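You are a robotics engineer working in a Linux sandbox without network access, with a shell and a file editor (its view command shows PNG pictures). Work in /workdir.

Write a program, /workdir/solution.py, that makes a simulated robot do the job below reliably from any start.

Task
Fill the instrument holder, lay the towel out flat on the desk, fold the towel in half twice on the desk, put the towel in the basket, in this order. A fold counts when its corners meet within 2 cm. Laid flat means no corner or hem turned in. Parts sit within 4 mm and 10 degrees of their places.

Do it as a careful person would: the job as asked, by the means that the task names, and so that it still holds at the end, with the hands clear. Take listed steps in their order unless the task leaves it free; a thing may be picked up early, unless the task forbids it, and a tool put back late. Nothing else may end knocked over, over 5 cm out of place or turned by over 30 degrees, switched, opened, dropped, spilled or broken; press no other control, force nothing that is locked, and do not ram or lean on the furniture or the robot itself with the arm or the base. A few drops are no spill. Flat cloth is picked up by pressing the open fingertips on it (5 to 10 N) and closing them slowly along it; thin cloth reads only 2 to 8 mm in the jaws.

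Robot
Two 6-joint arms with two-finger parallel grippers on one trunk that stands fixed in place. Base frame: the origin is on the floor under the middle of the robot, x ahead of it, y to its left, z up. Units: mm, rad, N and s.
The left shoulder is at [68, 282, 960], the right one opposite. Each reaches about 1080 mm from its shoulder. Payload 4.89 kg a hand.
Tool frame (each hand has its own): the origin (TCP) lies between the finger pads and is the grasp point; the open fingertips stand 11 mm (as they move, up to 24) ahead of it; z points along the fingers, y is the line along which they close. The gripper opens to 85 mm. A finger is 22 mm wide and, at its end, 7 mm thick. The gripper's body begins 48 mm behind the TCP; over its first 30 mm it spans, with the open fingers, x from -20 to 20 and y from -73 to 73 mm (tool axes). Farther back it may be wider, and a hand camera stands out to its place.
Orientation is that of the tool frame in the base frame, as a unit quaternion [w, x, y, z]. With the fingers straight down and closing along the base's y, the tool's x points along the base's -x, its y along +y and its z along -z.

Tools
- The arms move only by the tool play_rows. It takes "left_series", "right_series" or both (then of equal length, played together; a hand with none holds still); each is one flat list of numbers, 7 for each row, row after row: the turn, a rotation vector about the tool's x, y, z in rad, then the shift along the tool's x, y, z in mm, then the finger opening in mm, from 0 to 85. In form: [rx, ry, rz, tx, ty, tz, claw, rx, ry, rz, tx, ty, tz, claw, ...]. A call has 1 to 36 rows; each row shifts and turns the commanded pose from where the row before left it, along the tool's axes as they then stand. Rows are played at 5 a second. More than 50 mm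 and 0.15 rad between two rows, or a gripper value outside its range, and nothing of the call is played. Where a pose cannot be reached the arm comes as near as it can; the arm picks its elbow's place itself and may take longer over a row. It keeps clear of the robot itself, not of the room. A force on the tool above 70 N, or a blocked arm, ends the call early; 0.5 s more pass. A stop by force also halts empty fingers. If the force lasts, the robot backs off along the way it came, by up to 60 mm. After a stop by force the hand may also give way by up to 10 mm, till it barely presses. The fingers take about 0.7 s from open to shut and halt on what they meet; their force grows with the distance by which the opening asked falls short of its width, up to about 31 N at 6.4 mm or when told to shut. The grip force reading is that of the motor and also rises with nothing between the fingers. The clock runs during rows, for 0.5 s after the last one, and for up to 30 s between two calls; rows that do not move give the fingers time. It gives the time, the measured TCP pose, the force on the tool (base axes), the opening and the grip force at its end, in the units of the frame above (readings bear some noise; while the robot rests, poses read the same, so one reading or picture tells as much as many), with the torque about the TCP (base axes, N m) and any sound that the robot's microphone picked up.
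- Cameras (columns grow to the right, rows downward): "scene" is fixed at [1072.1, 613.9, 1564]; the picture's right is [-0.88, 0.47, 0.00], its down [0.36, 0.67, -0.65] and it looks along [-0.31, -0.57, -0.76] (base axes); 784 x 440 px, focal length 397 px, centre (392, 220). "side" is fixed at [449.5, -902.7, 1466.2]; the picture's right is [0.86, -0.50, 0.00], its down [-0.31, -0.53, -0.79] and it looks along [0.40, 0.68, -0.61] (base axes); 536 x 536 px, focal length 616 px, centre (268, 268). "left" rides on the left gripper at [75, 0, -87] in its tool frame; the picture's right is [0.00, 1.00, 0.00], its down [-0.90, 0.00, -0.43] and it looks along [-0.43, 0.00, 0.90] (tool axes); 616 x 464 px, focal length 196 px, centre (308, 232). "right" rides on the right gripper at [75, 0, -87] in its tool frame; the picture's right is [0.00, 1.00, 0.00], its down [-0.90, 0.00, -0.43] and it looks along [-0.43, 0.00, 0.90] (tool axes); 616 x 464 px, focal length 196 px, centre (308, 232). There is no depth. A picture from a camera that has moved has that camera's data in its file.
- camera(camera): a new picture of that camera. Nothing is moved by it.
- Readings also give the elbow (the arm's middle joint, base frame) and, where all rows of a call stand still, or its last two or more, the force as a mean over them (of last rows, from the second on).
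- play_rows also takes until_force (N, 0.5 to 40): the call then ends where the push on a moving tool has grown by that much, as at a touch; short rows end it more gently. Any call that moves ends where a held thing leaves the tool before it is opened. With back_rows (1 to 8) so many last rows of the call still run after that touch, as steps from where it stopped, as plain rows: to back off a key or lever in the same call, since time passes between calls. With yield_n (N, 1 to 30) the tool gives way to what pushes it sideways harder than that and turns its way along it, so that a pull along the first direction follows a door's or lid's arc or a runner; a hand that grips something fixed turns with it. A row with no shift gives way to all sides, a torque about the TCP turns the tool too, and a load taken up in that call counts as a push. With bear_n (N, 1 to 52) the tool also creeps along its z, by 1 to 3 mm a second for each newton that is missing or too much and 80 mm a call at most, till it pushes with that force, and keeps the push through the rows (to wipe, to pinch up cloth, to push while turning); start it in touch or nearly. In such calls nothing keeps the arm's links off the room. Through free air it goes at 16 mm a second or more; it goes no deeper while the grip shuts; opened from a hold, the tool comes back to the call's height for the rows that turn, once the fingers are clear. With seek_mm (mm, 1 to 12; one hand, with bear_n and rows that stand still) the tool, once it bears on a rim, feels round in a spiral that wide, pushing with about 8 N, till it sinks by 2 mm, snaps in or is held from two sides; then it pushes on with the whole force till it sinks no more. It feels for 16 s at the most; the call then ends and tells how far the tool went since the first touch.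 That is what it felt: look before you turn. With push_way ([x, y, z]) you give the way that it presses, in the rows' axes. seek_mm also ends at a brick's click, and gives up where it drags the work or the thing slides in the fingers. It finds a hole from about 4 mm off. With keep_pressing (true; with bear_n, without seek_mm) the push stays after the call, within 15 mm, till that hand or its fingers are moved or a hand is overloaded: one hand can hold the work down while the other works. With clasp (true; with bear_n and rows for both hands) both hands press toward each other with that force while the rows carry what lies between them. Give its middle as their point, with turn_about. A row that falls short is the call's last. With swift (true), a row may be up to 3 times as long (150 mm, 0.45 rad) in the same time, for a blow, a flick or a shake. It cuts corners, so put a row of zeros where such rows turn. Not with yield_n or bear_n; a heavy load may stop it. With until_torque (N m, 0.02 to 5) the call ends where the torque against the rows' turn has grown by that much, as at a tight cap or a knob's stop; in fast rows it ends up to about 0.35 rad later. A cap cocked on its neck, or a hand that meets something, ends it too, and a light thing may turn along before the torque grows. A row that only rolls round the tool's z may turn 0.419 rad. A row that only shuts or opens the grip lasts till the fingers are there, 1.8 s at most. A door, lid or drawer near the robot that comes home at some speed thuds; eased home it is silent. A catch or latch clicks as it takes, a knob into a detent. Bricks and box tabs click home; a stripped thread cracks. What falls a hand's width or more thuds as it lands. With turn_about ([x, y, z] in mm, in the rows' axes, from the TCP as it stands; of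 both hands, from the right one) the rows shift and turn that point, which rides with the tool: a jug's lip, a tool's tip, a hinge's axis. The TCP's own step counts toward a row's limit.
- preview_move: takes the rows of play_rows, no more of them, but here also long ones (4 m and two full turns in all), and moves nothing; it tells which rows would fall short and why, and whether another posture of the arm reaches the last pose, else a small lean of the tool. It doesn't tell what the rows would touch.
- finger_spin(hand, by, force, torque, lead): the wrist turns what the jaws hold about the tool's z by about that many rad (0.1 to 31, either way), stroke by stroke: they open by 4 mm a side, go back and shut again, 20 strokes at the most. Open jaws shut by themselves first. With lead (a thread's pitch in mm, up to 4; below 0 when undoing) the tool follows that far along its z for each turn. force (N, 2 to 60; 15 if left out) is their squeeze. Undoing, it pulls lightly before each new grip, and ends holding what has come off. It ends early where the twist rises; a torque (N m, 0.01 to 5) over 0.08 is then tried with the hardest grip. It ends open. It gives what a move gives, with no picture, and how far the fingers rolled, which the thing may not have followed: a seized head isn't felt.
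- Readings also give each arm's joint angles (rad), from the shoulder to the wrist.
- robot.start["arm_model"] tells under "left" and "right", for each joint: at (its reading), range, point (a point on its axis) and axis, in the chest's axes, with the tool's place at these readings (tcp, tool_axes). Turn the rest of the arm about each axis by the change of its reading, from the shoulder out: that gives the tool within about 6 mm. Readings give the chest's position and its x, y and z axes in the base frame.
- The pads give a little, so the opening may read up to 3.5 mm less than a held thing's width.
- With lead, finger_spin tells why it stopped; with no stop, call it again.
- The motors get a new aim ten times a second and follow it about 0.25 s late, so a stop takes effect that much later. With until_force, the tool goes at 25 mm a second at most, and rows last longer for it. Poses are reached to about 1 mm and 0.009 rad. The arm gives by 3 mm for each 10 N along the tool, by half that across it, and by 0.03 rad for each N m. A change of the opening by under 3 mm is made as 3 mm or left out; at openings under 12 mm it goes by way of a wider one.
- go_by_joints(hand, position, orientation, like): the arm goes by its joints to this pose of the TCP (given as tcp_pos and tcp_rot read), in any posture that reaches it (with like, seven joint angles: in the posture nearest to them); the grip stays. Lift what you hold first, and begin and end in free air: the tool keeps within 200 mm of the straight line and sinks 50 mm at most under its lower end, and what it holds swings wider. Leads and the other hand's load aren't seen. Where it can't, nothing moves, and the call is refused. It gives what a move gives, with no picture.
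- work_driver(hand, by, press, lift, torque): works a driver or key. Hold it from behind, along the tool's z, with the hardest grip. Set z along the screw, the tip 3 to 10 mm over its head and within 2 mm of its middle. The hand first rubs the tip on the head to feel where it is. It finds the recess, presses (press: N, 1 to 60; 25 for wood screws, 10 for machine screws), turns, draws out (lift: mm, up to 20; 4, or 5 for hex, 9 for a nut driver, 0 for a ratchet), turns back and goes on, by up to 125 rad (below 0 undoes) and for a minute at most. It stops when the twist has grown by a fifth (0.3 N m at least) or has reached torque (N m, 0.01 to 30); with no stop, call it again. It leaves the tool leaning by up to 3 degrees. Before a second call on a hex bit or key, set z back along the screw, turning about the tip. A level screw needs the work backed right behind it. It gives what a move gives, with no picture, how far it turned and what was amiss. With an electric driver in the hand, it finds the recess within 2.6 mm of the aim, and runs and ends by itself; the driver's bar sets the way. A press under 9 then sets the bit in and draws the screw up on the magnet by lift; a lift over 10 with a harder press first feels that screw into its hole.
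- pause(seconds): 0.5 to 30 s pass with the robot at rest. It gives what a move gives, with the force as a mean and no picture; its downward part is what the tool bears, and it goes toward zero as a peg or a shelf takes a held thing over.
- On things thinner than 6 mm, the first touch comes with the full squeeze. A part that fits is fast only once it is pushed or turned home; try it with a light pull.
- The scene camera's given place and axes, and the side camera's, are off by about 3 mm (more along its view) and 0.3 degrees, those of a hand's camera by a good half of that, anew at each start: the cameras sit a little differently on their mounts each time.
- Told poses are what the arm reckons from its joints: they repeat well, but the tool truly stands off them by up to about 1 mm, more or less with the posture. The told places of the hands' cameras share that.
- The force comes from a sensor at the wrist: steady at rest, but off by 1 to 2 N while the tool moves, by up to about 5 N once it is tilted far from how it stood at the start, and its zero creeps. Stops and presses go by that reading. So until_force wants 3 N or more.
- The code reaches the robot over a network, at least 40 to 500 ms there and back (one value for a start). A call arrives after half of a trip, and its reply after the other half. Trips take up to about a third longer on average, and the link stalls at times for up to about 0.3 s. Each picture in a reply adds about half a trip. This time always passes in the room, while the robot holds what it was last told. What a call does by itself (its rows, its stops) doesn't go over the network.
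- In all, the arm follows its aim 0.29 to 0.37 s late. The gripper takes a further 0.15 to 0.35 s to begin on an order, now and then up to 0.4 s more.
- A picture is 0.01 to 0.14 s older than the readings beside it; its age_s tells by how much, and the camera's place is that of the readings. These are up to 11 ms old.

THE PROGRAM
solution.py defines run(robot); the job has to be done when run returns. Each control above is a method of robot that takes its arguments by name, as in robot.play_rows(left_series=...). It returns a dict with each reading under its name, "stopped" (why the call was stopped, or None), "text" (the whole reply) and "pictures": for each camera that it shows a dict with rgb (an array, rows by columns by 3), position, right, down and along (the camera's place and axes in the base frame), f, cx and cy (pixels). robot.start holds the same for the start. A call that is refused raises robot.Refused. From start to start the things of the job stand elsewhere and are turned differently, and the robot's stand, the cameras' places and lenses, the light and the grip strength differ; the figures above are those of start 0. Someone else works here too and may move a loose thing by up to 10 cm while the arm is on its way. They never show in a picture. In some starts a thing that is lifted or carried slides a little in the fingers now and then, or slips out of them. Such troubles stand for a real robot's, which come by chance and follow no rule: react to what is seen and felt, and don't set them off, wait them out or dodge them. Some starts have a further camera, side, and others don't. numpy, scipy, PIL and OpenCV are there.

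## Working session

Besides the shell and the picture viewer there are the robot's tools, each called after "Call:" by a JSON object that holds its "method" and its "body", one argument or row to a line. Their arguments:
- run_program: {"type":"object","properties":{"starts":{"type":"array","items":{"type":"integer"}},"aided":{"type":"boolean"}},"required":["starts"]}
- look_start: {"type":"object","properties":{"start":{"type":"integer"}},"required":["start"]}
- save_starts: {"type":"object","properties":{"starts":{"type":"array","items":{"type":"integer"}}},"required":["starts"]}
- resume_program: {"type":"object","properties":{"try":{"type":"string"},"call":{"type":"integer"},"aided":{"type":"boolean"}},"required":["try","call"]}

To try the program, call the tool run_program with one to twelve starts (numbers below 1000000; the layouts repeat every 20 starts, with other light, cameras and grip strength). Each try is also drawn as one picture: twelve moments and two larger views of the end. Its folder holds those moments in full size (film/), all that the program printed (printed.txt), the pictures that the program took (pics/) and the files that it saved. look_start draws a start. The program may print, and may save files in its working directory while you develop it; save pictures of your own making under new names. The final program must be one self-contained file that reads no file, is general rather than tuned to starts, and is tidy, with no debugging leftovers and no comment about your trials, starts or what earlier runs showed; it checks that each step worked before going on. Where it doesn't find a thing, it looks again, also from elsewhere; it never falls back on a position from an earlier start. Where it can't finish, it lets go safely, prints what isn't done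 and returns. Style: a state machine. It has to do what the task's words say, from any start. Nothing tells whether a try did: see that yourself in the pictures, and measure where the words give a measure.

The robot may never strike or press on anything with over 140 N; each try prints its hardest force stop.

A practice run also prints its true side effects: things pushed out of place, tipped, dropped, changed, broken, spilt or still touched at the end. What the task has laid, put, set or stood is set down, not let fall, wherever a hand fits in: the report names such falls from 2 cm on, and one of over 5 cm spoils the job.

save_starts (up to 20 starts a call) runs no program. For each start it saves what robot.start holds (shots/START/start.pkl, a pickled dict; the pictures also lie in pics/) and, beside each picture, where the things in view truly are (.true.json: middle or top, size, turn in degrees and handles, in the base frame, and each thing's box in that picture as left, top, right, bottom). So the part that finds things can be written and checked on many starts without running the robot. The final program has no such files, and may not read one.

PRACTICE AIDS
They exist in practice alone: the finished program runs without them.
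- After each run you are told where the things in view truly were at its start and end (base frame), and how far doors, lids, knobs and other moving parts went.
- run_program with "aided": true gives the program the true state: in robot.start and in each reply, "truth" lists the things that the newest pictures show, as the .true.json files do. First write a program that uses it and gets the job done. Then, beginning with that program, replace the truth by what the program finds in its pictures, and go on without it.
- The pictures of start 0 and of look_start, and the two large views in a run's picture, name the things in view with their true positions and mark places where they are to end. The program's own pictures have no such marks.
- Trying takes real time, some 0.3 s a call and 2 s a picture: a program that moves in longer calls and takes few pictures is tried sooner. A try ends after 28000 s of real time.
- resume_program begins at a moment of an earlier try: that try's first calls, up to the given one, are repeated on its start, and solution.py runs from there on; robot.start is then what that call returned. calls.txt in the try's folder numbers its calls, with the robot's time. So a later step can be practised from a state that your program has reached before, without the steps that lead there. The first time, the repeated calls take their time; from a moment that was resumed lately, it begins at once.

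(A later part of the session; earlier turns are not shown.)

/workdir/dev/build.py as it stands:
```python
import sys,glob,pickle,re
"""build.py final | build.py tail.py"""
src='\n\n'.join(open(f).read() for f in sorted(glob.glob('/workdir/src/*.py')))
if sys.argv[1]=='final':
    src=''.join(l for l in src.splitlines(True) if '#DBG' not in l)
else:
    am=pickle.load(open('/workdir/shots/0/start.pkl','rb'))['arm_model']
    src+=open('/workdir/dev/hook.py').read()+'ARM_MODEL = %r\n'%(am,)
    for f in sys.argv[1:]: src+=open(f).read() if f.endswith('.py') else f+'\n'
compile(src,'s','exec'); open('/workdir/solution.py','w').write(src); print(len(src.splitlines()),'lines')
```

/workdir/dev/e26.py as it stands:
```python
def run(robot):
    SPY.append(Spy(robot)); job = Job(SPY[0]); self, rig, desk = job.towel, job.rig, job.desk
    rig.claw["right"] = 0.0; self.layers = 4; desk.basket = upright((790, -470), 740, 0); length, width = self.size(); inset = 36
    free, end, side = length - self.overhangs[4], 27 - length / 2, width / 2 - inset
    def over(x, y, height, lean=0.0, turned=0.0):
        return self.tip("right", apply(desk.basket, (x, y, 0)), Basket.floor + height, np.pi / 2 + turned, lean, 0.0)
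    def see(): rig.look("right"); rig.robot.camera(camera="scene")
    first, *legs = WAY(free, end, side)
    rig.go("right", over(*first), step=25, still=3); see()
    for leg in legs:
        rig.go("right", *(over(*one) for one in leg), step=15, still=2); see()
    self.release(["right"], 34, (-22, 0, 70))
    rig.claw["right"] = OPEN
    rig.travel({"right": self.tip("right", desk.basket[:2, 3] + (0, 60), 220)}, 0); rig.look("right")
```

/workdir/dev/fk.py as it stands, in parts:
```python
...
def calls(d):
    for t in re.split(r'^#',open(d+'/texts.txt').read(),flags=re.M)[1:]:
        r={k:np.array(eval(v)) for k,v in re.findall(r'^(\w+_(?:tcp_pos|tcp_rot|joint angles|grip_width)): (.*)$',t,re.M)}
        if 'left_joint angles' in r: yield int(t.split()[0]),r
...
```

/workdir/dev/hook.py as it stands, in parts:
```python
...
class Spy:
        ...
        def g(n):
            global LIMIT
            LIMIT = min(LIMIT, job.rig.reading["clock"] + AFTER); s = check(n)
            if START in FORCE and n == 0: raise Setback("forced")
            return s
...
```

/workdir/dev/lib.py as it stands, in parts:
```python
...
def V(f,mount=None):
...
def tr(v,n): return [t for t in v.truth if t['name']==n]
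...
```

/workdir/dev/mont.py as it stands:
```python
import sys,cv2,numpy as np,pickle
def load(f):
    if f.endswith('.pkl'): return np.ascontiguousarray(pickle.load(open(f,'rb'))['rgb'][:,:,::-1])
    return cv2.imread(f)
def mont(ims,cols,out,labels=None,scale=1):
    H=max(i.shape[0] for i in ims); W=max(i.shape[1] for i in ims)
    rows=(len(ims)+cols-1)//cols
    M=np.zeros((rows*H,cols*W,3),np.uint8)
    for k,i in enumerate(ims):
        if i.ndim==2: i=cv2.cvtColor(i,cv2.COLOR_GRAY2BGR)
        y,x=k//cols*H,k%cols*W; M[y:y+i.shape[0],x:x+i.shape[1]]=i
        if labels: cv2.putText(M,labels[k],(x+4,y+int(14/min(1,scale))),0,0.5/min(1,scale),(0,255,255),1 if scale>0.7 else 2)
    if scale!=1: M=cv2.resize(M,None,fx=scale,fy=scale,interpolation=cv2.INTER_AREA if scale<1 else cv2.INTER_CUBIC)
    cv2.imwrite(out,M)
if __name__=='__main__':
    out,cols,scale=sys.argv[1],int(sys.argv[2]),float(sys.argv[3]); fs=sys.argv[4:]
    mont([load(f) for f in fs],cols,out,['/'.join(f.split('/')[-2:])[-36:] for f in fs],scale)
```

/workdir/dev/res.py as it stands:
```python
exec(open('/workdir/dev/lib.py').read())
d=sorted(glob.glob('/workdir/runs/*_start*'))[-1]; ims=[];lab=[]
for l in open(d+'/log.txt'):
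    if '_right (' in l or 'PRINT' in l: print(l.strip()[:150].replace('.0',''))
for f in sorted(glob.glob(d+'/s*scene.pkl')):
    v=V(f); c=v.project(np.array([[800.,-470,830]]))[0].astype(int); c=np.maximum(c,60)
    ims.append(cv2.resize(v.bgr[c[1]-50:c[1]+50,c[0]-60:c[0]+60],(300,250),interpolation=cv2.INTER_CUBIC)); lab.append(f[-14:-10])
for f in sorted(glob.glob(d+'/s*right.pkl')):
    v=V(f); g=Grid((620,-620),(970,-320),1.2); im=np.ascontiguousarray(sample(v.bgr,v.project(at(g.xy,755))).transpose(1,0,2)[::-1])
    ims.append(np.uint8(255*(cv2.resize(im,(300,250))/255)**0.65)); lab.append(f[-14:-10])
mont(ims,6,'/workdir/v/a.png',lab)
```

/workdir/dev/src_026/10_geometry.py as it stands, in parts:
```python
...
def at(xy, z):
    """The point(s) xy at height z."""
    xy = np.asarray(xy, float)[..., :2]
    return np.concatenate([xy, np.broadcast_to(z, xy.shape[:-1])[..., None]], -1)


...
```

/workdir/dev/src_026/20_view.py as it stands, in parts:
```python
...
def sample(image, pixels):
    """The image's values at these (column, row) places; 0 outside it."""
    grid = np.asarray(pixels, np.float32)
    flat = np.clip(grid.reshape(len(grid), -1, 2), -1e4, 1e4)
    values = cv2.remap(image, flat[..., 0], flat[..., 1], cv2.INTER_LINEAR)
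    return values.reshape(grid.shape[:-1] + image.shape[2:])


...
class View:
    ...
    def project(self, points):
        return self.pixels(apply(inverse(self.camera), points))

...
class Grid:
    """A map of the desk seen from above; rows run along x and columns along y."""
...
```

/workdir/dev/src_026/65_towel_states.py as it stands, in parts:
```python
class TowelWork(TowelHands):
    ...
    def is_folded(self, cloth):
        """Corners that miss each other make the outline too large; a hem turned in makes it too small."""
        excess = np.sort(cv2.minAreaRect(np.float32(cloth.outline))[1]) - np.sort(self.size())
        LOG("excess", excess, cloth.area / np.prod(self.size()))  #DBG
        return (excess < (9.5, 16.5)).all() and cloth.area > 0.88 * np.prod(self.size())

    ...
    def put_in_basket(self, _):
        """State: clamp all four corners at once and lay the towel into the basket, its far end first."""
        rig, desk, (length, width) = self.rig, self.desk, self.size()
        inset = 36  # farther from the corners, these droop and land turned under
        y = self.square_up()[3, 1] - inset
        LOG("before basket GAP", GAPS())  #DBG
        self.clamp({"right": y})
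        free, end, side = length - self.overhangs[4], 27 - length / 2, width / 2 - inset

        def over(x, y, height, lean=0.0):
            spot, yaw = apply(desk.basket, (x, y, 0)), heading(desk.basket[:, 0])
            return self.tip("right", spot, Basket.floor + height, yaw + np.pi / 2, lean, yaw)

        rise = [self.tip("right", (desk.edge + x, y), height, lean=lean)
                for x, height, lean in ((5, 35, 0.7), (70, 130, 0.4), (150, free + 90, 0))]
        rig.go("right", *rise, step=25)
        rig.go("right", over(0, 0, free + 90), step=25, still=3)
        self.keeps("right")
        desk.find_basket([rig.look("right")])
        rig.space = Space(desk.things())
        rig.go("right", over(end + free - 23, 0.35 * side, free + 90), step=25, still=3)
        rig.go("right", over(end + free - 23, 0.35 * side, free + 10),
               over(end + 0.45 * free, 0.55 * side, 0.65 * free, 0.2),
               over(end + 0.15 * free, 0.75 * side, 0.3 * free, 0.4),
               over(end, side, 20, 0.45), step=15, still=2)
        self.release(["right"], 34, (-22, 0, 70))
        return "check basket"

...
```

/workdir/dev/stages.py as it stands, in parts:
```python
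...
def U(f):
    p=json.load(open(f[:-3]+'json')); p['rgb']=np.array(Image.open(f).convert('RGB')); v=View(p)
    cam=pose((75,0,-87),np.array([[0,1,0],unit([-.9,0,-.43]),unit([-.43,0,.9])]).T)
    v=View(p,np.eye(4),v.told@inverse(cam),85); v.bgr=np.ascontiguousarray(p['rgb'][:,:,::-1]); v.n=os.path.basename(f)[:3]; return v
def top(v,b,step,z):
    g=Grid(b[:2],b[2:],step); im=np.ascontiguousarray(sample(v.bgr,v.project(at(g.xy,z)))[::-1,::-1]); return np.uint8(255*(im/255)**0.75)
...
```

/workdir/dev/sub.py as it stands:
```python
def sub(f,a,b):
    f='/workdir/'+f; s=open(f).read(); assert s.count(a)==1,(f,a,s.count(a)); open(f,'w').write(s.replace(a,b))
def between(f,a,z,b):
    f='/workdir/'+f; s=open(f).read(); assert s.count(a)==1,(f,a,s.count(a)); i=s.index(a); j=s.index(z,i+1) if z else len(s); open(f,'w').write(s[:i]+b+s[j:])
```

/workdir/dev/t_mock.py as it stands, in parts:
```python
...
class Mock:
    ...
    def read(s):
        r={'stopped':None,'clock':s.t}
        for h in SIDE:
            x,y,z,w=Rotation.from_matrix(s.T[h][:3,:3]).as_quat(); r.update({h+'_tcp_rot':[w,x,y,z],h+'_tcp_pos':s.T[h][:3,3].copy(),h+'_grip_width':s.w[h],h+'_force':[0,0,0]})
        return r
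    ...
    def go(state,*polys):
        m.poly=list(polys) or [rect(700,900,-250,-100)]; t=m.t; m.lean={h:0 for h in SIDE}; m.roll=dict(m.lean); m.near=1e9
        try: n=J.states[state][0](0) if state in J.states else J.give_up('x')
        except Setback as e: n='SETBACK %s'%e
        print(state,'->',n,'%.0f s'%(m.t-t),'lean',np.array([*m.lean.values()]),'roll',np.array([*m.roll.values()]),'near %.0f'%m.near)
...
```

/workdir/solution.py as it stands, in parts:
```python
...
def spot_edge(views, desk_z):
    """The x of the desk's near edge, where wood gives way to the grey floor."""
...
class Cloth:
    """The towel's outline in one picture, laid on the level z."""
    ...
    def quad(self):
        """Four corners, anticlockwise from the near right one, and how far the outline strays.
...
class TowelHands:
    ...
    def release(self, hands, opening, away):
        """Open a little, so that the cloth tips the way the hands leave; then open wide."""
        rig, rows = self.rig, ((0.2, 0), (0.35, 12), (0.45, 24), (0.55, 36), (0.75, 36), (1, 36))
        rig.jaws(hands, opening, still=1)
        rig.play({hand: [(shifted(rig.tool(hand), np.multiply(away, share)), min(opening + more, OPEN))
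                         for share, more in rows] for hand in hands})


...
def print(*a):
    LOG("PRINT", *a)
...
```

```bash
cd /workdir; python3 dev/res.py
```

```text
#2 snap s001_right ([[857, -423, 1036], [856, -419, 1041], [858, -430, 1050], [854, -429, 1033]], 09, 1055)
#5 snap s003_right ([[857, -421, 946], [857, -418, 951], [859, -428, 960], [854, -427, 943]], 09, 967)
#8 snap s005_right ([[779, -417, 874], [778, -413, 879], [781, -423, 888], [776, -423, 871]], 0.17, 894)
#11 snap s007_right ([[717, -410, 810], [717, -407, 815], [720, -417, 825], [714, -418, 807]], 0.21, 829)
#14 snap s009_right ([[689, -402, 770], [692, -399, 776], [699, -409, 783], [686, -407, 770]], 0.25, 788)
#19 snap s011_right ([[684, -399, 753], [681, -399, 759], [682, -407, 767], [676, -403, 747]], 0.26, 776)
```

View /workdir/v/a.png

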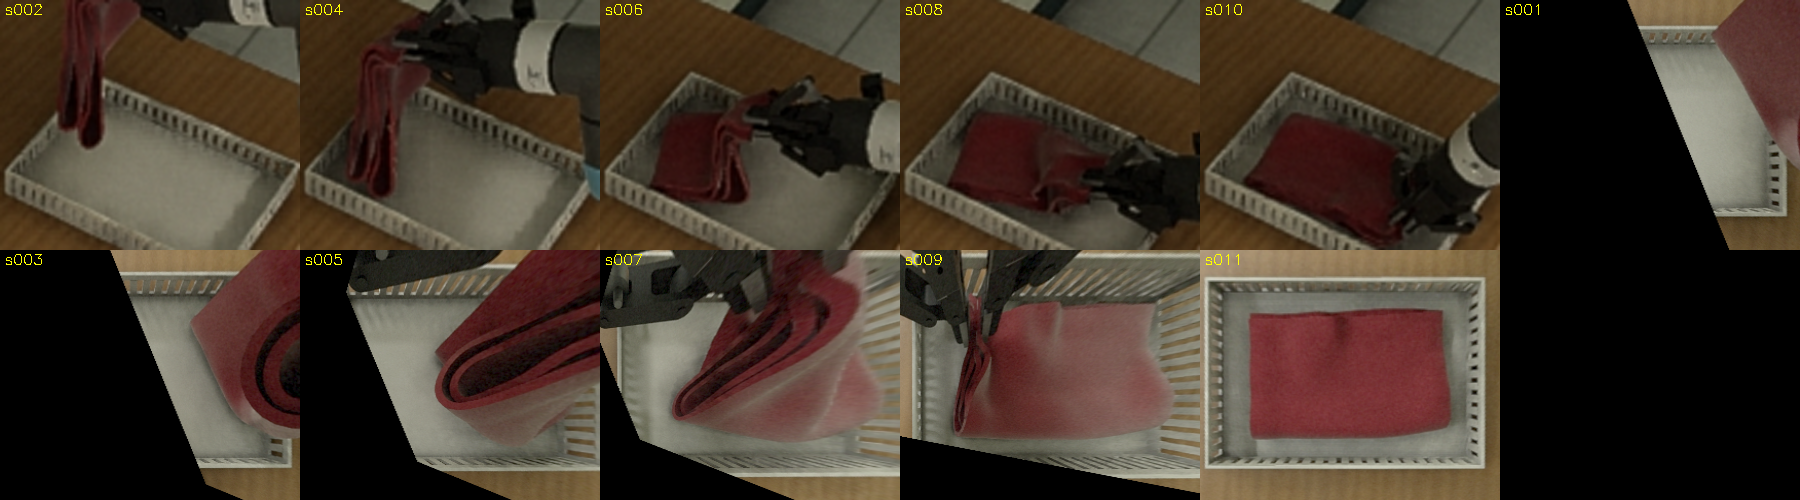

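```bash
cd /workdir/dev; python3 build.py e26.py 'WAY = lambda f, e, s: [(e+f-32, .45*s, f+90, 1.05), [(e+f-32, .45*s, f, 1.05), (e+.45*f, .6*s, .65*f, 1.05), (e+.15*f, .8*s, .3*f, 1.0), (e, s, 20, .5)]]'
```

```text
2036 lines
```

Call:
{"method": "resume_program", "body": {
  "try": "026_start207",
  "call": 296,
  "aided": true
}}

```text
start 207: the program ran to its end; ended at 764 s after 10 calls; force stops 0; side effects: none; picture: runs/032_start207/film.png
truly, at the start (base frame, mm): instrument holder middle [917.0, 153.0, 751.0], turned 101.0 degrees; tone block middle [822.0, 384.0, 758.0], turned -103.0 degrees; cowbell middle [723.0, 271.0, 755.0], turned -91.0 degrees; pitch pipe middle [732.0, 470.0, 752.0], turned 60.0 degrees; hand bell middle [647.0, 170.0, 786.0], turned 178.0 degrees; tube shaker middle [683.0, -23.0, 775.0], turned -113.0 degrees; tube shaker middle [782.0, -12.0, 775.0], turned -102.0 degrees; towel middle [818.0, -189.0, 763.0], its own corners [[870.0, -220.0, 743.0], [944.0, -137.0, 746.0], [847.0, -103.0, 746.0], [655.0, -240.0, 782.0]], 23% lying open; desk top [940.0, -100.0, 740.0], turned -90.0 degrees; basket top [790.0, -470.0, 744.0], turned -90.0 degrees; basket middle [790.0, -470.0, 760.0], turned -90.0 degrees
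truly, at the end (base frame, mm): instrument holder middle [917.0, 153.0, 751.0], turned 101.0 degrees; tone block middle [862.0, 104.0, 764.0], turned 100.0 degrees; cowbell middle [985.0, 112.0, 761.0], turned 101.0 degrees; pitch pipe middle [964.0, 219.0, 758.0], turned 145.0 degrees; hand bell middle [917.0, 128.0, 792.0], turned -171.0 degrees; tube shaker middle [900.0, 217.0, 781.0], turned -88.0 degrees; tube shaker middle [838.0, 206.0, 781.0], turned -91.0 degrees; towel middle [792.0, -471.0, 756.0], its own corners [[687.0, -398.0, 753.0], [685.0, -397.0, 759.0], [687.0, -406.0, 766.0], [680.0, -402.0, 747.0]], 26% lying open; desk top [940.0, -100.0, 740.0], turned -90.0 degrees; basket top [790.0, -470.0, 744.0], turned -90.0 degrees; basket middle [790.0, -470.0, 760.0], turned -90.0 degrees
```

```bash
cd /workdir; python3 dev/res.py; cat > dev/fin.py <<'E'
exec(open('/workdir/dev/lib.py').read())
ims=[];lab=[]
for d in sys.argv[1:]:
    v=V(sorted(glob.glob(d+'/s*right.pkl'))[-1]); b=tr(v,'basket')[-1]['centre']; g=Grid((b[0]-165,b[1]-120),(b[0]+165,b[1]+120),0.85); im=np.ascontiguousarray(sample(v.bgr,v.project(at(g.xy,757))).transpose(1,0,2)[::-1])
    ims.append(np.uint8(255*(im/255)**0.65)); lab.append(d[-12:])
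mont(ims,min(4,len(ims)),'/workdir/v/a.png',lab)
E
python3 dev/fin.py runs/03[0-2]_start207
```

```text
#2 snap s001_right ([[860, -424, 1039], [860, -420, 1044], [863, -431, 1053], [856, -430, 1036]], 09, 1056)
#5 snap s003_right ([[691, -401, 769], [693, -398, 775], [701, -408, 782], [688, -406, 768]], 0.25, 787)
#10 snap s005_right ([[687, -398, 753], [685, -397, 759], [687, -406, 766], [680, -402, 747]], 0.26, 774)
```

View /workdir/v/a.png

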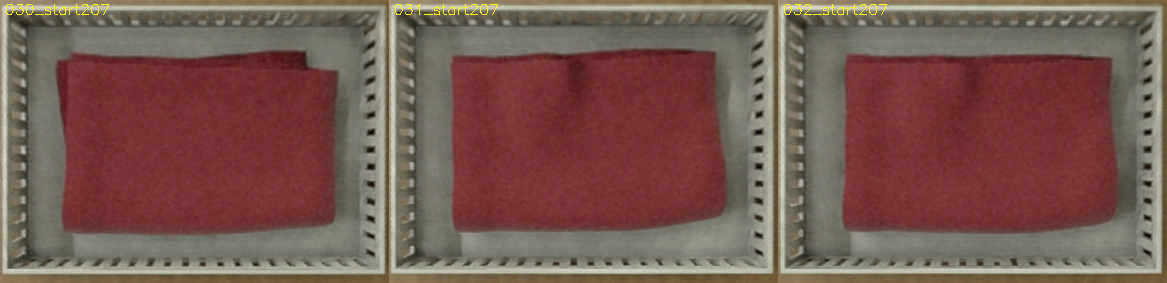

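```bash
cd /workdir; cat > dev/ed.py <<'E'
exec(open('/workdir/dev/sub.py').read())
S='src/65_towel_states.py'
between(S,'''        rig.go("right", over(end + free - 23, 0.35 * side, free + 90)''','''        self.release(["right"], 34''','''        # Nearly level jaws bend the stack one way and the floor the other, so that its layers land evenly.
        rig.go("right", over(end + free - 34, 0.45 * side, free + 90, 1.15), step=25, still=3)
        rig.go("right", over(end + free - 34, 0.45 * side, free, 1.15),
               over(end + 0.45 * free, 0.6 * side, 0.65 * free, 1.15),
               over(end + 0.15 * free, 0.8 * side, 0.31 * free, 1.05),
               over(end, side, 20, 0.48), step=15, still=2)
''')
sub(S,'''        return (excess < (9.5, 16.5)).all() and''','''        allowed = (12 if self.layers == 2 else 9.5, 16.5)
        return (excess < allowed).all() and''')
E
python3 dev/ed.py; cd dev; python3 build.py final; awk 'length>110{print FNR": "length": "$0}' ../solution.py; python3 t_mock.py 2>&1 | grep -E "basket|SETB|Error"
```

```text
1893 lines
find basket -> take corner 9 s lean [0. 0.] roll [0.   1.56] near 455
put in basket -> check basket 58 s lean [0.25 1.15] roll [1.94 2.35] near 24
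check basket -> check holder 2 s lean [0.   0.48] roll [0.   1.83] near 416
set towel down -> find basket 22 s lean [0.  0.1] roll [1.65 1.72] near 365
find basket -> take corner 9 s lean [0. 0.] roll [0.   1.43] near 364
put in basket -> check basket 59 s lean [0.2  1.15] roll [2.02 2.23] near 24
check basket -> check holder 2 s lean [0.   0.48] roll [0.   1.74] near 457
set towel down -> find basket 21 s lean [0.  0.2] roll [1.76 1.64] near 335
```

Call:
{"method": "run_program", "body": {
  "starts": [211,212,213,214,215,217,218,219,222,225,227,236],
  "aided": false
}}

```text
start 211: the program ran to its end; ended at 764 s after 339 calls; force stops 0; side effects: none; picture: runs/033_start211/film.png
truly, at the start (base frame, mm): instrument holder middle [940.0, 231.0, 751.0], turned 2.0 degrees; tone block middle [644.0, 315.0, 758.0], turned -86.0 degrees; cowbell middle [713.0, 53.0, 755.0], turned 87.0 degrees; pitch pipe middle [700.0, 161.0, 752.0], turned 95.0 degrees; hand bell middle [906.0, 38.0, 786.0], turned -89.0 degrees; tube shaker middle [716.0, -40.0, 775.0], turned 178.0 degrees; tube shaker middle [717.0, 289.0, 775.0], turned -73.0 degrees; towel middle [789.0, -197.0, 764.0], its own corners [[845.0, -211.0, 743.0], [902.0, -115.0, 754.0], [779.0, -109.0, 753.0], [634.0, -289.0, 744.0]], 22% lying open; desk top [940.0, -100.0, 740.0], turned -90.0 degrees; basket top [790.0, -470.0, 744.0], turned -90.0 degrees; basket middle [790.0, -470.0, 760.0], turned -90.0 degrees
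truly, at the end (base frame, mm): instrument holder middle [940.0, 231.0, 751.0], turned 2.0 degrees; tone block middle [897.0, 292.0, 764.0], turned 2.0 degrees; cowbell middle [887.0, 171.0, 761.0], turned 2.0 degrees; pitch pipe middle [997.0, 176.0, 758.0], turned 97.0 degrees; hand bell middle [915.0, 233.0, 792.0], turned -72.0 degrees; tube shaker middle [1006.0, 238.0, 781.0], turned 151.0 degrees; tube shaker middle [1003.0, 300.0, 781.0], turned -86.0 degrees; towel middle [792.0, -468.0, 756.0], its own corners [[683.0, -402.0, 769.0], [677.0, -403.0, 747.0], [681.0, -397.0, 755.0], [686.0, -396.0, 762.0]], 26% lying open; desk top [940.0, -100.0, 740.0], turned -90.0 degrees; basket top [790.0, -470.0, 744.0], turned -90.0 degrees; basket middle [790.0, -470.0, 760.0], turned -90.0 degrees
check flat: the towel does not lie flat
Done: the holder is filled and the folded towel lies in the basket.

start 212: the program ran to its end; ended at 688 s after 309 calls; force stops 0; side effects: none; picture: runs/033_start212/film.png
truly, at the start (base frame, mm): instrument holder middle [928.0, 211.0, 751.0], turned -161.0 degrees; tone block middle [815.0, 419.0, 758.0], turned 124.0 degrees; cowbell middle [686.0, 256.0, 755.0], turned -62.0 degrees; pitch pipe middle [826.0, 12.0, 752.0], turned 127.0 degrees; hand bell middle [652.0, 76.0, 786.0], turned 99.0 degrees; tube shaker middle [722.0, 95.0, 775.0], turned -33.0 degrees; tube shaker middle [715.0, 364.0, 775.0], turned 52.0 degrees; towel middle [783.0, -151.0, 764.0], its own corners [[841.0, -160.0, 743.0], [883.0, -58.0, 751.0], [772.0, -64.0, 749.0], [661.0, -269.0, 743.0]], 23% lying open; desk top [940.0, -100.0, 740.0], turned -90.0 degrees; basket top [790.0, -470.0, 744.0],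 turned -90.0 degrees; basket middle [790.0, -470.0, 760.0], turned -90.0 degrees
truly, at the end (base frame, mm): instrument holder middle [928.0, 211.0, 751.0], turned -162.0 degrees; tone block middle [984.0, 165.0, 764.0], turned -162.0 degrees; cowbell middle [961.0, 285.0, 761.0], turned -162.0 degrees; pitch pipe middle [855.0, 249.0, 758.0], turned 145.0 degrees; hand bell middle [952.0, 216.0, 792.0], turned 103.0 degrees; tube shaker middle [886.0, 128.0, 781.0], turned -30.0 degrees; tube shaker middle [866.0, 186.0, 781.0], turned 10.0 degrees; towel middle [794.0, -468.0, 757.0], its own corners [[686.0, -404.0, 764.0], [685.0, -405.0, 747.0], [688.0, -400.0, 751.0], [687.0, -397.0, 758.0]], 26% lying open; desk top [940.0, -100.0, 740.0], turned -90.0 degrees; basket top [790.0, -470.0, 744.0], turned -90.0 degrees; basket middle [790.0, -470.0, 760.0], turned -90.0 degrees
Done: the holder is filled and the folded towel lies in the basket.

start 213: the program ran to its end; ended at 697 s after 286 calls; force stops 0; side effects: none; picture: runs/033_start213/film.png
truly, at the start (base frame, mm): instrument holder middle [935.0, 297.0, 751.0], turned -12.0 degrees; tone block middle [642.0, 364.0, 758.0], turned -99.0 degrees; cowbell middle [892.0, 109.0, 755.0], turned 155.0 degrees; pitch pipe middle [747.0, 280.0, 752.0], turned 66.0 degrees; hand bell middle [741.0, 440.0, 786.0], turned 135.0 degrees; tube shaker middle [693.0, 191.0, 775.0], turned -44.0 degrees; tube shaker middle [706.0, -38.0, 775.0], turned -178.0 degrees; towel middle [766.0, -142.0, 764.0], its own corners [[816.0, -175.0, 743.0], [898.0, -100.0, 744.0], [800.0, -63.0, 755.0], [581.0, -183.0, 747.0]], 22% lying open; desk top [940.0, -100.0, 740.0], turned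 -90.0 degrees; basket top [790.0, -470.0, 744.0], turned -90.0 degrees; basket middle [790.0, -470.0, 760.0], turned -90.0 degrees
truly, at the end (base frame, mm): instrument holder middle [935.0, 297.0, 751.0], turned -12.0 degrees; tone block middle [909.0, 366.0, 764.0], turned 168.0 degrees; cowbell middle [869.0, 252.0, 761.0], turned -12.0 degrees; pitch pipe middle [976.0, 229.0, 758.0], turned 68.0 degrees; hand bell middle [911.0, 306.0, 792.0], turned 123.0 degrees; tube shaker middle [1014.0, 348.0, 781.0], turned -26.0 degrees; tube shaker middle [1000.0, 287.0, 781.0], turned -115.0 degrees; towel middle [791.0, -468.0, 757.0], its own corners [[686.0, -403.0, 767.0], [688.0, -393.0, 747.0], [689.0, -390.0, 753.0], [687.0, -398.0, 761.0]], 26% lying open; desk top [940.0, -100.0, 740.0], turned -90.0 degrees; basket top [790.0, -470.0, 744.0], turned -90.0 degrees; basket middle [790.0, -470.0, 760.0], turned -90.0 degrees
Done: the holder is filled and the folded towel lies in the basket.

start 214: the program ran to its end; ended at 1277 s after 530 calls; force stops 0; side effects: none; picture: runs/033_start214/film.png
truly, at the start (base frame, mm): instrument holder middle [940.0, 255.0, 751.0], turned -85.0 degrees; tone block middle [664.0, 294.0, 758.0], turned -86.0 degrees; cowbell middle [805.0, 5.0, 755.0], turned 178.0 degrees; pitch pipe middle [703.0, 30.0, 752.0], turned 142.0 degrees; hand bell middle [773.0, 280.0, 786.0], turned -144.0 degrees; tube shaker middle [743.0, 142.0, 775.0], turned -130.0 degrees; tube shaker middle [660.0, 424.0, 775.0], turned -89.0 degrees; towel middle [789.0, -160.0, 763.0], its own corners [[851.0, -167.0, 743.0], [888.0, -63.0, 752.0], [783.0, -71.0, 747.0], [634.0, -275.0, 747.0]], 24%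 lying open; desk top [940.0, -100.0, 740.0], turned -90.0 degrees; basket top [790.0, -470.0, 744.0], turned -90.0 degrees; basket middle [790.0, -470.0, 760.0], turned -90.0 degrees
truly, at the end (base frame, mm): instrument holder middle [940.0, 255.0, 751.0], turned -85.0 degrees; tone block middle [999.0, 301.0, 764.0], turned 95.0 degrees; cowbell middle [876.0, 304.0, 761.0], turned -85.0 degrees; pitch pipe middle [886.0, 194.0, 758.0], turned 146.0 degrees; hand bell middle [941.0, 280.0, 792.0], turned -138.0 degrees; tube shaker middle [1012.0, 195.0, 781.0], turned -125.0 degrees; tube shaker middle [950.0, 189.0, 781.0], turned -114.0 degrees; towel middle [789.0, -468.0, 758.0], its own corners [[681.0, -401.0, 747.0], [680.0, -406.0, 774.0], [680.0, -398.0, 764.0], [684.0, -395.0, 753.0]], 26% lying open; desk top [940.0, -100.0, 740.0], turned -90.0 degrees; basket top [790.0, -470.0, 744.0], turned -90.0 degrees; basket middle [790.0, -470.0, 760.0], turned -90.0 degrees
check flat: the towel does not lie flat
check flat: the towel does not lie flat
Done: the holder is filled and the folded towel lies in the basket.

start 215: the program ran to its end; ended at 661 s after 313 calls; force stops 0; side effects: none; picture: runs/033_start215/film.png
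truly, at the start (base frame, mm): instrument holder middle [945.0, 222.0, 751.0], turned -88.0 degrees; tone block middle [733.0, 404.0, 758.0], turned 82.0 degrees; cowbell middle [773.0, 303.0, 755.0], turned -174.0 degrees; pitch pipe middle [782.0, 9.0, 752.0], turned 102.0 degrees; hand bell middle [742.0, 153.0, 786.0], turned -92.0 degrees; tube shaker middle [766.0, 83.0, 775.0], turned -121.0 degrees; tube shaker middle [653.0, 108.0, 775.0], turned 164.0 degrees; towel middle [777.0, -148.0, 764.0], its own corners [[834.0, -150.0, 743.0], [857.0, -42.0, 747.0], [759.0, -58.0, 747.0], [650.0, -288.0, 752.0]], 23% lying open; desk top [940.0, -100.0, 740.0], turned -90.0 degrees; basket top [790.0, -470.0, 744.0], turned -90.0 degrees; basket middle [790.0, -470.0, 760.0], turned -90.0 degrees
truly, at the end (base frame, mm): instrument holder middle [945.0, 222.0, 751.0], turned -88.0 degrees; tone block middle [1005.0, 264.0, 764.0], turned 92.0 degrees; cowbell middle [883.0, 274.0, 761.0], turned -88.0 degrees; pitch pipe middle [889.0, 164.0, 758.0], turned 124.0 degrees; hand bell middle [948.0, 247.0, 792.0], turned -75.0 degrees; tube shaker middle [1014.0, 158.0, 781.0], turned -119.0 degrees; tube shaker middle [951.0, 156.0, 781.0], turned 167.0 degrees; towel middle [790.0, -466.0, 757.0], its own corners [[684.0, -393.0, 752.0], [682.0, -399.0, 761.0], [684.0, -405.0, 767.0], [683.0, -398.0, 747.0]], 26% lying open; desk top [940.0, -100.0, 740.0], turned -90.0 degrees; basket top [790.0, -470.0, 744.0], turned -90.0 degrees; basket middle [790.0, -470.0, 760.0], turned -90.0 degrees
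place part: a move ended early: stopped in row 6 (left hand): the held thing left the tool; the commanded pose is now the measured one
Done: the holder is filled and the folded towel lies in the basket.

start 217: the program ran to its end; ended at 645 s after 286 calls; force stops 0; side effects: none; picture: runs/033_start217/film.png
truly, at the start (base frame, mm): instrument holder middle [934.0, 212.0, 751.0], turned -95.0 degrees; tone block middle [684.0, 358.0, 758.0], turned -89.0 degrees; cowbell middle [765.0, 309.0, 755.0], turned -82.0 degrees; pitch pipe middle [724.0, 196.0, 752.0], turned -172.0 degrees; hand bell middle [770.0, 104.0, 786.0], turned -29.0 degrees; tube shaker middle [666.0, -24.0, 775.0], turned -15.0 degrees; tube shaker middle [876.0, 467.0, 775.0], turned 59.0 degrees; towel middle [765.0, -145.0, 764.0], its own corners [[827.0, -146.0, 743.0], [850.0, -37.0, 749.0], [748.0, -56.0, 747.0], [628.0, -278.0, 746.0]], 24% lying open; desk top [940.0, -100.0, 740.0], turned -90.0 degrees; basket top [790.0, -470.0, 744.0], turned -90.0 degrees; basket middle [790.0, -470.0, 760.0], turned -90.0 degrees
truly, at the end (base frame, mm): instrument holder middle [934.0, 212.0, 751.0], turned -95.0 degrees; tone block middle [998.0, 247.0, 764.0], turned -95.0 degrees; cowbell middle [878.0, 271.0, 761.0], turned -95.0 degrees; pitch pipe middle [870.0, 161.0, 758.0], turned -160.0 degrees; hand bell middle [939.0, 236.0, 792.0], turned -19.0 degrees; tube shaker middle [932.0, 147.0, 781.0], turned 10.0 degrees; tube shaker middle [994.0, 140.0, 781.0], turned 39.0 degrees; towel middle [796.0, -471.0, 756.0], its own corners [[684.0, -407.0, 765.0], [682.0, -406.0, 747.0], [687.0, -401.0, 752.0], [688.0, -396.0, 757.0]], 26%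 lying open; desk top [940.0, -100.0, 740.0], turned -90.0 degrees; basket top [790.0, -470.0, 744.0], turned -90.0 degrees; basket middle [790.0, -470.0, 760.0], turned -90.0 degrees
Done: the holder is filled and the folded towel lies in the basket.

start 218: the program ran to its end; ended at 616 s after 290 calls; force stops 0; side effects: none; picture: runs/033_start218/film.png
truly, at the start (base frame, mm): instrument holder middle [918.0, 165.0, 751.0], turned 116.0 degrees; tone block middle [630.0, 240.0, 758.0], turned -89.0 degrees; cowbell middle [798.0, 430.0, 755.0], turned 74.0 degrees; pitch pipe middle [733.0, 233.0, 752.0], turned -86.0 degrees; hand bell middle [681.0, -37.0, 786.0], turned -85.0 degrees; tube shaker middle [735.0, 141.0, 775.0], turned 47.0 degrees; tube shaker middle [644.0, 98.0, 775.0], turned 3.0 degrees; towel middle [754.0, -145.0, 763.0], its own corners [[814.0, -148.0, 743.0], [850.0, -42.0, 754.0], [743.0, -59.0, 750.0], [623.0, -267.0, 743.0]], 22% lying open; desk top [940.0, -100.0, 740.0], turned -90.0 degrees; basket top [790.0, -470.0, 744.0], turned -90.0 degrees; basket middle [790.0, -470.0, 760.0], turned -90.0 degrees
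truly, at the end (base frame, mm): instrument holder middle [918.0, 165.0, 751.0], turned 116.0 degrees; tone block middle [879.0, 102.0, 764.0], turned -64.0 degrees; cowbell middle [994.0, 141.0, 761.0], turned 116.0 degrees; pitch pipe middle [946.0, 241.0, 758.0], turned -46.0 degrees; hand bell middle [926.0, 141.0, 792.0], turned -59.0 degrees; tube shaker middle [830.0, 196.0, 781.0], turned 58.0 degrees; tube shaker middle [886.0, 223.0, 781.0], turned 14.0 degrees; towel middle [793.0, -466.0, 758.0], its own corners [[683.0, -404.0, 766.0], [682.0, -405.0, 748.0], [682.0, -402.0, 753.0], [684.0, -398.0, 762.0]], 26% lying open; desk top [940.0, -100.0, 740.0], turned -90.0 degrees; basket top [790.0, -470.0, 744.0], turned -90.0 degrees; basket middle [790.0, -470.0, 760.0], turned -90.0 degrees
Done: the holder is filled and the folded towel lies in the basket.

start 219: the program ran to its end; ended at 723 s after 304 calls; force stops 0; side effects: none; picture: runs/033_start219/film.png
truly, at the start (base frame, mm): instrument holder middle [876.0, 218.0, 751.0], turned 87.0 degrees; tone block middle [701.0, 352.0, 758.0], turned 69.0 degrees; cowbell middle [729.0, -16.0, 755.0], turned 8.0 degrees; pitch pipe middle [676.0, 214.0, 752.0], turned -144.0 degrees; hand bell middle [710.0, 64.0, 786.0], turned 49.0 degrees; tube shaker middle [885.0, 440.0, 775.0], turned 63.0 degrees; tube shaker middle [896.0, 15.0, 775.0], turned 68.0 degrees; towel middle [831.0, -136.0, 763.0], its own corners [[889.0, -140.0, 743.0], [921.0, -31.0, 755.0], [811.0, -44.0, 746.0], [702.0, -276.0, 751.0]], 24% lying open; basket top [790.0, -470.0, 744.0], turned -90.0 degrees; basket middle [790.0, -470.0, 760.0], turned -90.0 degrees
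truly, at the end (base frame, mm): instrument holder middle [876.0, 218.0, 751.0], turned 87.0 degrees; tone block middle [812.0, 182.0, 764.0], turned -93.0 degrees; cowbell middle [931.0, 161.0, 761.0], turned 87.0 degrees; pitch pipe middle [936.0, 271.0, 758.0], turned -146.0 degrees; hand bell middle [871.0, 193.0, 792.0], turned 61.0 degrees; tube shaker middle [874.0, 285.0, 781.0], turned 46.0 degrees; tube shaker middle [813.0, 287.0, 781.0], turned 80.0 degrees; towel middle [789.0, -463.0, 758.0], its own corners [[683.0, -391.0, 753.0], [683.0, -396.0, 763.0], [682.0, -404.0, 768.0], [685.0, -394.0, 747.0]], 26% lying open; desk top [940.0, -100.0, 740.0], turned -90.0 degrees; basket top [790.0, -470.0, 744.0], turned -90.0 degrees; basket middle [790.0, -470.0, 760.0], turned -90.0 degrees
Done: the holder is filled and the folded towel lies in the basket.

start 222: the program ran to its end; ended at 553 s after 244 calls; force stops 0; side effects: none; picture: runs/033_start222/film.png
truly, at the start (base frame, mm): instrument holder middle [890.0, 189.0, 751.0], turned -85.0 degrees; tone block middle [707.0, 405.0, 758.0], turned 105.0 degrees; cowbell middle [736.0, 293.0, 755.0], turned -86.0 degrees; pitch pipe middle [707.0, 209.0, 752.0], turned -89.0 degrees; hand bell middle [672.0, 116.0, 786.0], turned -66.0 degrees; tube shaker middle [643.0, -18.0, 775.0], turned 133.0 degrees; tube shaker middle [640.0, 188.0, 775.0], turned -72.0 degrees; towel middle [822.0, -140.0, 763.0], its own corners [[884.0, -141.0, 743.0], [906.0, -32.0, 747.0], [804.0, -53.0, 747.0], [694.0, -279.0, 747.0]], 24% lying open; desk top [940.0, -100.0, 740.0], turned -90.0 degrees; basket top [790.0, -470.0, 744.0], turned -90.0 degrees
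truly, at the end (base frame, mm): instrument holder middle [890.0, 189.0, 751.0], turned -85.0 degrees; tone block middle [949.0, 235.0, 764.0], turned 95.0 degrees; cowbell middle [825.0, 238.0, 761.0], turned -85.0 degrees; pitch pipe middle [836.0, 128.0, 758.0], turned -99.0 degrees; hand bell middle [891.0, 215.0, 792.0], turned -60.0 degrees; tube shaker middle [900.0, 123.0, 781.0], turned 154.0 degrees; tube shaker middle [961.0, 130.0, 781.0], turned -66.0 degrees; towel middle [790.0, -467.0, 758.0], its own corners [[681.0, -407.0, 747.0], [680.0, -403.0, 769.0], [683.0, -398.0, 760.0], [683.0, -400.0, 753.0]], 25% lying open; desk top [940.0, -100.0, 740.0], turned -90.0 degrees; basket top [790.0, -470.0, 744.0], turned -90.0 degrees; basket middle [790.0, -470.0, 760.0], turned -90.0 degrees
Done: the holder is filled and the folded towel lies in the basket.

start 225: the program ran to its end; ended at 4360 s after 1662 calls; force stops 0; side effects: none; picture: runs/033_start225/film.png
truly, at the start (base frame, mm): instrument holder middle [911.0, 121.0, 751.0], turned -168.0 degrees; tone block middle [703.0, 413.0, 758.0], turned -99.0 degrees; cowbell middle [912.0, 375.0, 755.0], turned -4.0 degrees; pitch pipe middle [709.0, 20.0, 752.0], turned 80.0 degrees; hand bell middle [973.0, 298.0, 786.0], turned 164.0 degrees; tube shaker middle [662.0, 182.0, 775.0], turned 10.0 degrees; tube shaker middle [728.0, 156.0, 775.0], turned 31.0 degrees; towel middle [796.0, -204.0, 763.0], its own corners [[859.0, -196.0, 743.0], [865.0, -87.0, 748.0], [770.0, -117.0, 748.0], [682.0, -359.0, 748.0]], 24% lying open; desk top [940.0, -100.0, 740.0], turned -90.0 degrees; basket top [790.0, -470.0, 744.0], turned -90.0 degrees
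truly, at the end (base frame, mm): instrument holder middle [911.0, 121.0, 751.0], turned -168.0 degrees; tone block middle [962.0, 68.0, 764.0], turned -168.0 degrees; cowbell middle [952.0, 190.0, 761.0], turned -168.0 degrees; pitch pipe middle [843.0, 166.0, 758.0], turned 93.0 degrees; hand bell middle [936.0, 123.0, 792.0], turned 161.0 degrees; tube shaker middle [847.0, 104.0, 781.0], turned -23.0 degrees; tube shaker middle [861.0, 42.0, 781.0], turned 27.0 degrees; towel middle [770.0, -152.0, 764.0], its own corners [[815.0, -211.0, 757.0], [949.0, -180.0, 752.0], [683.0, -174.0, 747.0], [711.0, -82.0, 742.0]], 24% lying open; desk top [940.0, -100.0, 740.0], turned -90.0 degrees; basket top [790.0, -470.0, 744.0], turned -90.0 degrees; basket middle [790.0, -470.0, 760.0], turned -90.0 degrees
turn over: the hem does not lie flat in the jaws
turn over: the hem does not lie flat in the jaws
turn over: the hem does not lie flat in the jaws
turn over: the hem does not lie flat in the jaws
check flat: the towel does not lie flat
take tail: the left hand cannot get at the towel
take tail: the left hand cannot get at the towel
turn over: the hem does not lie flat in the jaws
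turn over: the hem does not lie flat in the jaws
turn over: the hem does not lie flat in the jaws
check flat: the towel does not lie flat
check flat: the towel does not lie flat
Gave up at 'take tail'. Not done: lay the towel flat and fold it twice; put the towel in the basket; check it all once more.

start 227: the program ran to its end; ended at 739 s after 329 calls; force stops 0; side effects: none; picture: runs/033_start227/film.png
truly, at the start (base frame, mm): instrument holder middle [917.0, 154.0, 751.0], turned 101.0 degrees; tone block middle [822.0, 385.0, 758.0], turned -103.0 degrees; cowbell middle [723.0, 271.0, 755.0], turned -91.0 degrees; pitch pipe middle [732.0, 470.0, 752.0], turned 60.0 degrees; hand bell middle [647.0, 171.0, 786.0], turned 178.0 degrees; tube shaker middle [683.0, -22.0, 775.0], turned -113.0 degrees; tube shaker middle [782.0, -11.0, 775.0], turned -102.0 degrees; towel middle [818.0, -188.0, 763.0], its own corners [[870.0, -219.0, 743.0], [944.0, -136.0, 746.0], [847.0, -103.0, 746.0], [655.0, -239.0, 782.0]], 23% lying open; desk top [940.0, -100.0, 740.0], turned -90.0 degrees; basket top [790.0, -470.0, 744.0], turned -90.0 degrees; basket middle [790.0, -470.0, 760.0], turned -90.0 degrees
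truly, at the end (base frame, mm): instrument holder middle [917.0, 154.0, 751.0], turned 101.0 degrees; tone block middle [863.0, 103.0, 764.0], turned 101.0 degrees; cowbell middle [985.0, 111.0, 761.0], turned 101.0 degrees; pitch pipe middle [963.0, 219.0, 758.0], turned 146.0 degrees; hand bell middle [918.0, 129.0, 792.0], turned -172.0 degrees; tube shaker middle [900.0, 218.0, 781.0], turned -87.0 degrees; tube shaker middle [839.0, 206.0, 781.0], turned -90.0 degrees; towel middle [791.0, -466.0, 759.0], its own corners [[681.0, -403.0, 760.0], [686.0, -394.0, 754.0], [682.0, -399.0, 747.0], [680.0, -408.0, 768.0]], 25% lying open; desk top [940.0, -100.0, 740.0], turned -90.0 degrees; basket top [790.0, -470.0, 744.0], turned -90.0 degrees; basket middle [790.0, -470.0, 760.0], turned -90.0 degrees
Done: the holder is filled and the folded towel lies in the basket.

start 236: the program ran to its end; ended at 956 s after 408 calls; force stops 0; side effects: none; picture: runs/033_start236/film.png
truly, at the start (base frame, mm): instrument holder middle [915.0, 157.0, 751.0], turned -71.0 degrees; tone block middle [702.0, 301.0, 758.0], turned 101.0 degrees; cowbell middle [646.0, 163.0, 755.0], turned 109.0 degrees; pitch pipe middle [693.0, -8.0, 752.0], turned -96.0 degrees; hand bell middle [740.0, 113.0, 786.0], turned -73.0 degrees; tube shaker middle [721.0, 188.0, 775.0], turned 117.0 degrees; tube shaker middle [641.0, 69.0, 775.0], turned -55.0 degrees; towel middle [822.0, -154.0, 763.0], its own corners [[882.0, -155.0, 743.0], [904.0, -48.0, 747.0], [806.0, -62.0, 747.0], [685.0, -286.0, 772.0]], 24% lying open; desk top [940.0, -100.0, 740.0], turned -90.0 degrees; basket top [790.0, -470.0, 744.0], turned -90.0 degrees; basket middle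 [790.0, -470.0, 760.0], turned -90.0 degrees
truly, at the end (base frame, mm): instrument holder middle [915.0, 157.0, 751.0], turned -71.0 degrees; tone block middle [961.0, 215.0, 764.0], turned -72.0 degrees; cowbell middle [842.0, 190.0, 761.0], turned -72.0 degrees; pitch pipe middle [877.0, 86.0, 758.0], turned -76.0 degrees; hand bell middle [909.0, 182.0, 792.0], turned -70.0 degrees; tube shaker middle [999.0, 116.0, 781.0], turned 120.0 degrees; tube shaker middle [938.0, 96.0, 781.0], turned -52.0 degrees; towel middle [797.0, -470.0, 758.0], its own corners [[690.0, -398.0, 758.0], [688.0, -403.0, 753.0], [687.0, -406.0, 747.0], [689.0, -405.0, 767.0]], 26% lying open; desk top [940.0, -100.0, 740.0], turned -90.0 degrees; basket top [790.0, -470.0, 744.0], turned -90.0 degrees; basket middle [790.0, -470.0, 760.0], turned -90.0 degrees
Done: the holder is filled and the folded towel lies in the basket.
```

```bash
cd /workdir; cp solution.py dev/solution_033.py; cp -r src dev/src_033; cat > dev/idx.py <<'E'
"""idx.py dir first last: list of towel pictures with call numbers"""
__name__='x'; exec(open('/workdir/dev/stages.py').read())
d=sys.argv[1]; num=lambda f:int(os.path.basename(f).split('_')[0])
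fs=sorted((f for f in glob.glob(d+'/pics/*.png') if num(f)),key=num); cams=[l.split() for l in open(d+'/calls.txt') if 'camera' in l]
ims=[];lab=[]
for f,c in zip(fs,cams):
    if not int(sys.argv[2])<=int(c[0])<=int(sys.argv[3]): continue
    v=U(f)
    try: cl=Cloth(v,744); q=cl.quad()[0]; s='%.2f %s'%(cl.area/450/298,q[[0,3]].round().astype(int).tolist())
    except Setback: s='-'
    try: e='%.1f'%spot_edge([v],740)
    except Setback: e='-'
    print(c[0],c[1],os.path.basename(f)[:-4],s,'edge',e)
    ims.append(top(v,(520,-400,1100,120),2,744)); lab.append(c[0])
mont(ims,6,'/workdir/v/a.png',lab)
E
python3 dev/idx.py runs/033_start225 120 290
```

```text
125 262.8 154_left 0.43 [[646, -360], [617, -20]] edge 592.0
141 311.7 173_left 0.49 [[666, -358], [687, 88]] edge 592.0
154 352.7 188_right 0.54 [[960, -346], [793, 239]] edge 592.2
166 388.6 202_right 0.81 [[587, -332], [592, -42]] edge -
173 403.5 209_right 0.92 [[613, -334], [610, -39]] edge 592.7
175 406.2 212_right 0.93 [[615, -334], [610, -40]] edge 592.1
182 418.4 219_right 0.96 [[583, -330], [585, -38]] edge -
189 429.9 227_right 0.96 [[582, -329], [581, -38]] edge -
201 464.0 240_right 0.88 [[588, -328], [589, -43]] edge 594.2
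208 478.6 247_right 0.98 [[613, -321], [593, -47]] edge 593.5
210 481.2 250_right 0.98 [[613, -321], [592, -48]] edge 591.2
217 493.6 257_right 0.98 [[588, -322], [581, -47]] edge 591.3
224 505.5 264_right 0.98 [[584, -321], [581, -46]] edge 591.0
231 517.4 272_right 0.97 [[583, -321], [580, -46]] edge 591.1
244 554.7 286_left 0.57 [[617, -355], [593, 124]] edge 591.8
260 605.1 304_right 0.61 [[712, -157], [637, 356]] edge 592.5
273 642.2 318_right 0.56 [[789, -264], [792, 234]] edge 592.1
285 683.1 331_right 0.86 [[600, -353], [578, -78]] edge 593.6
```

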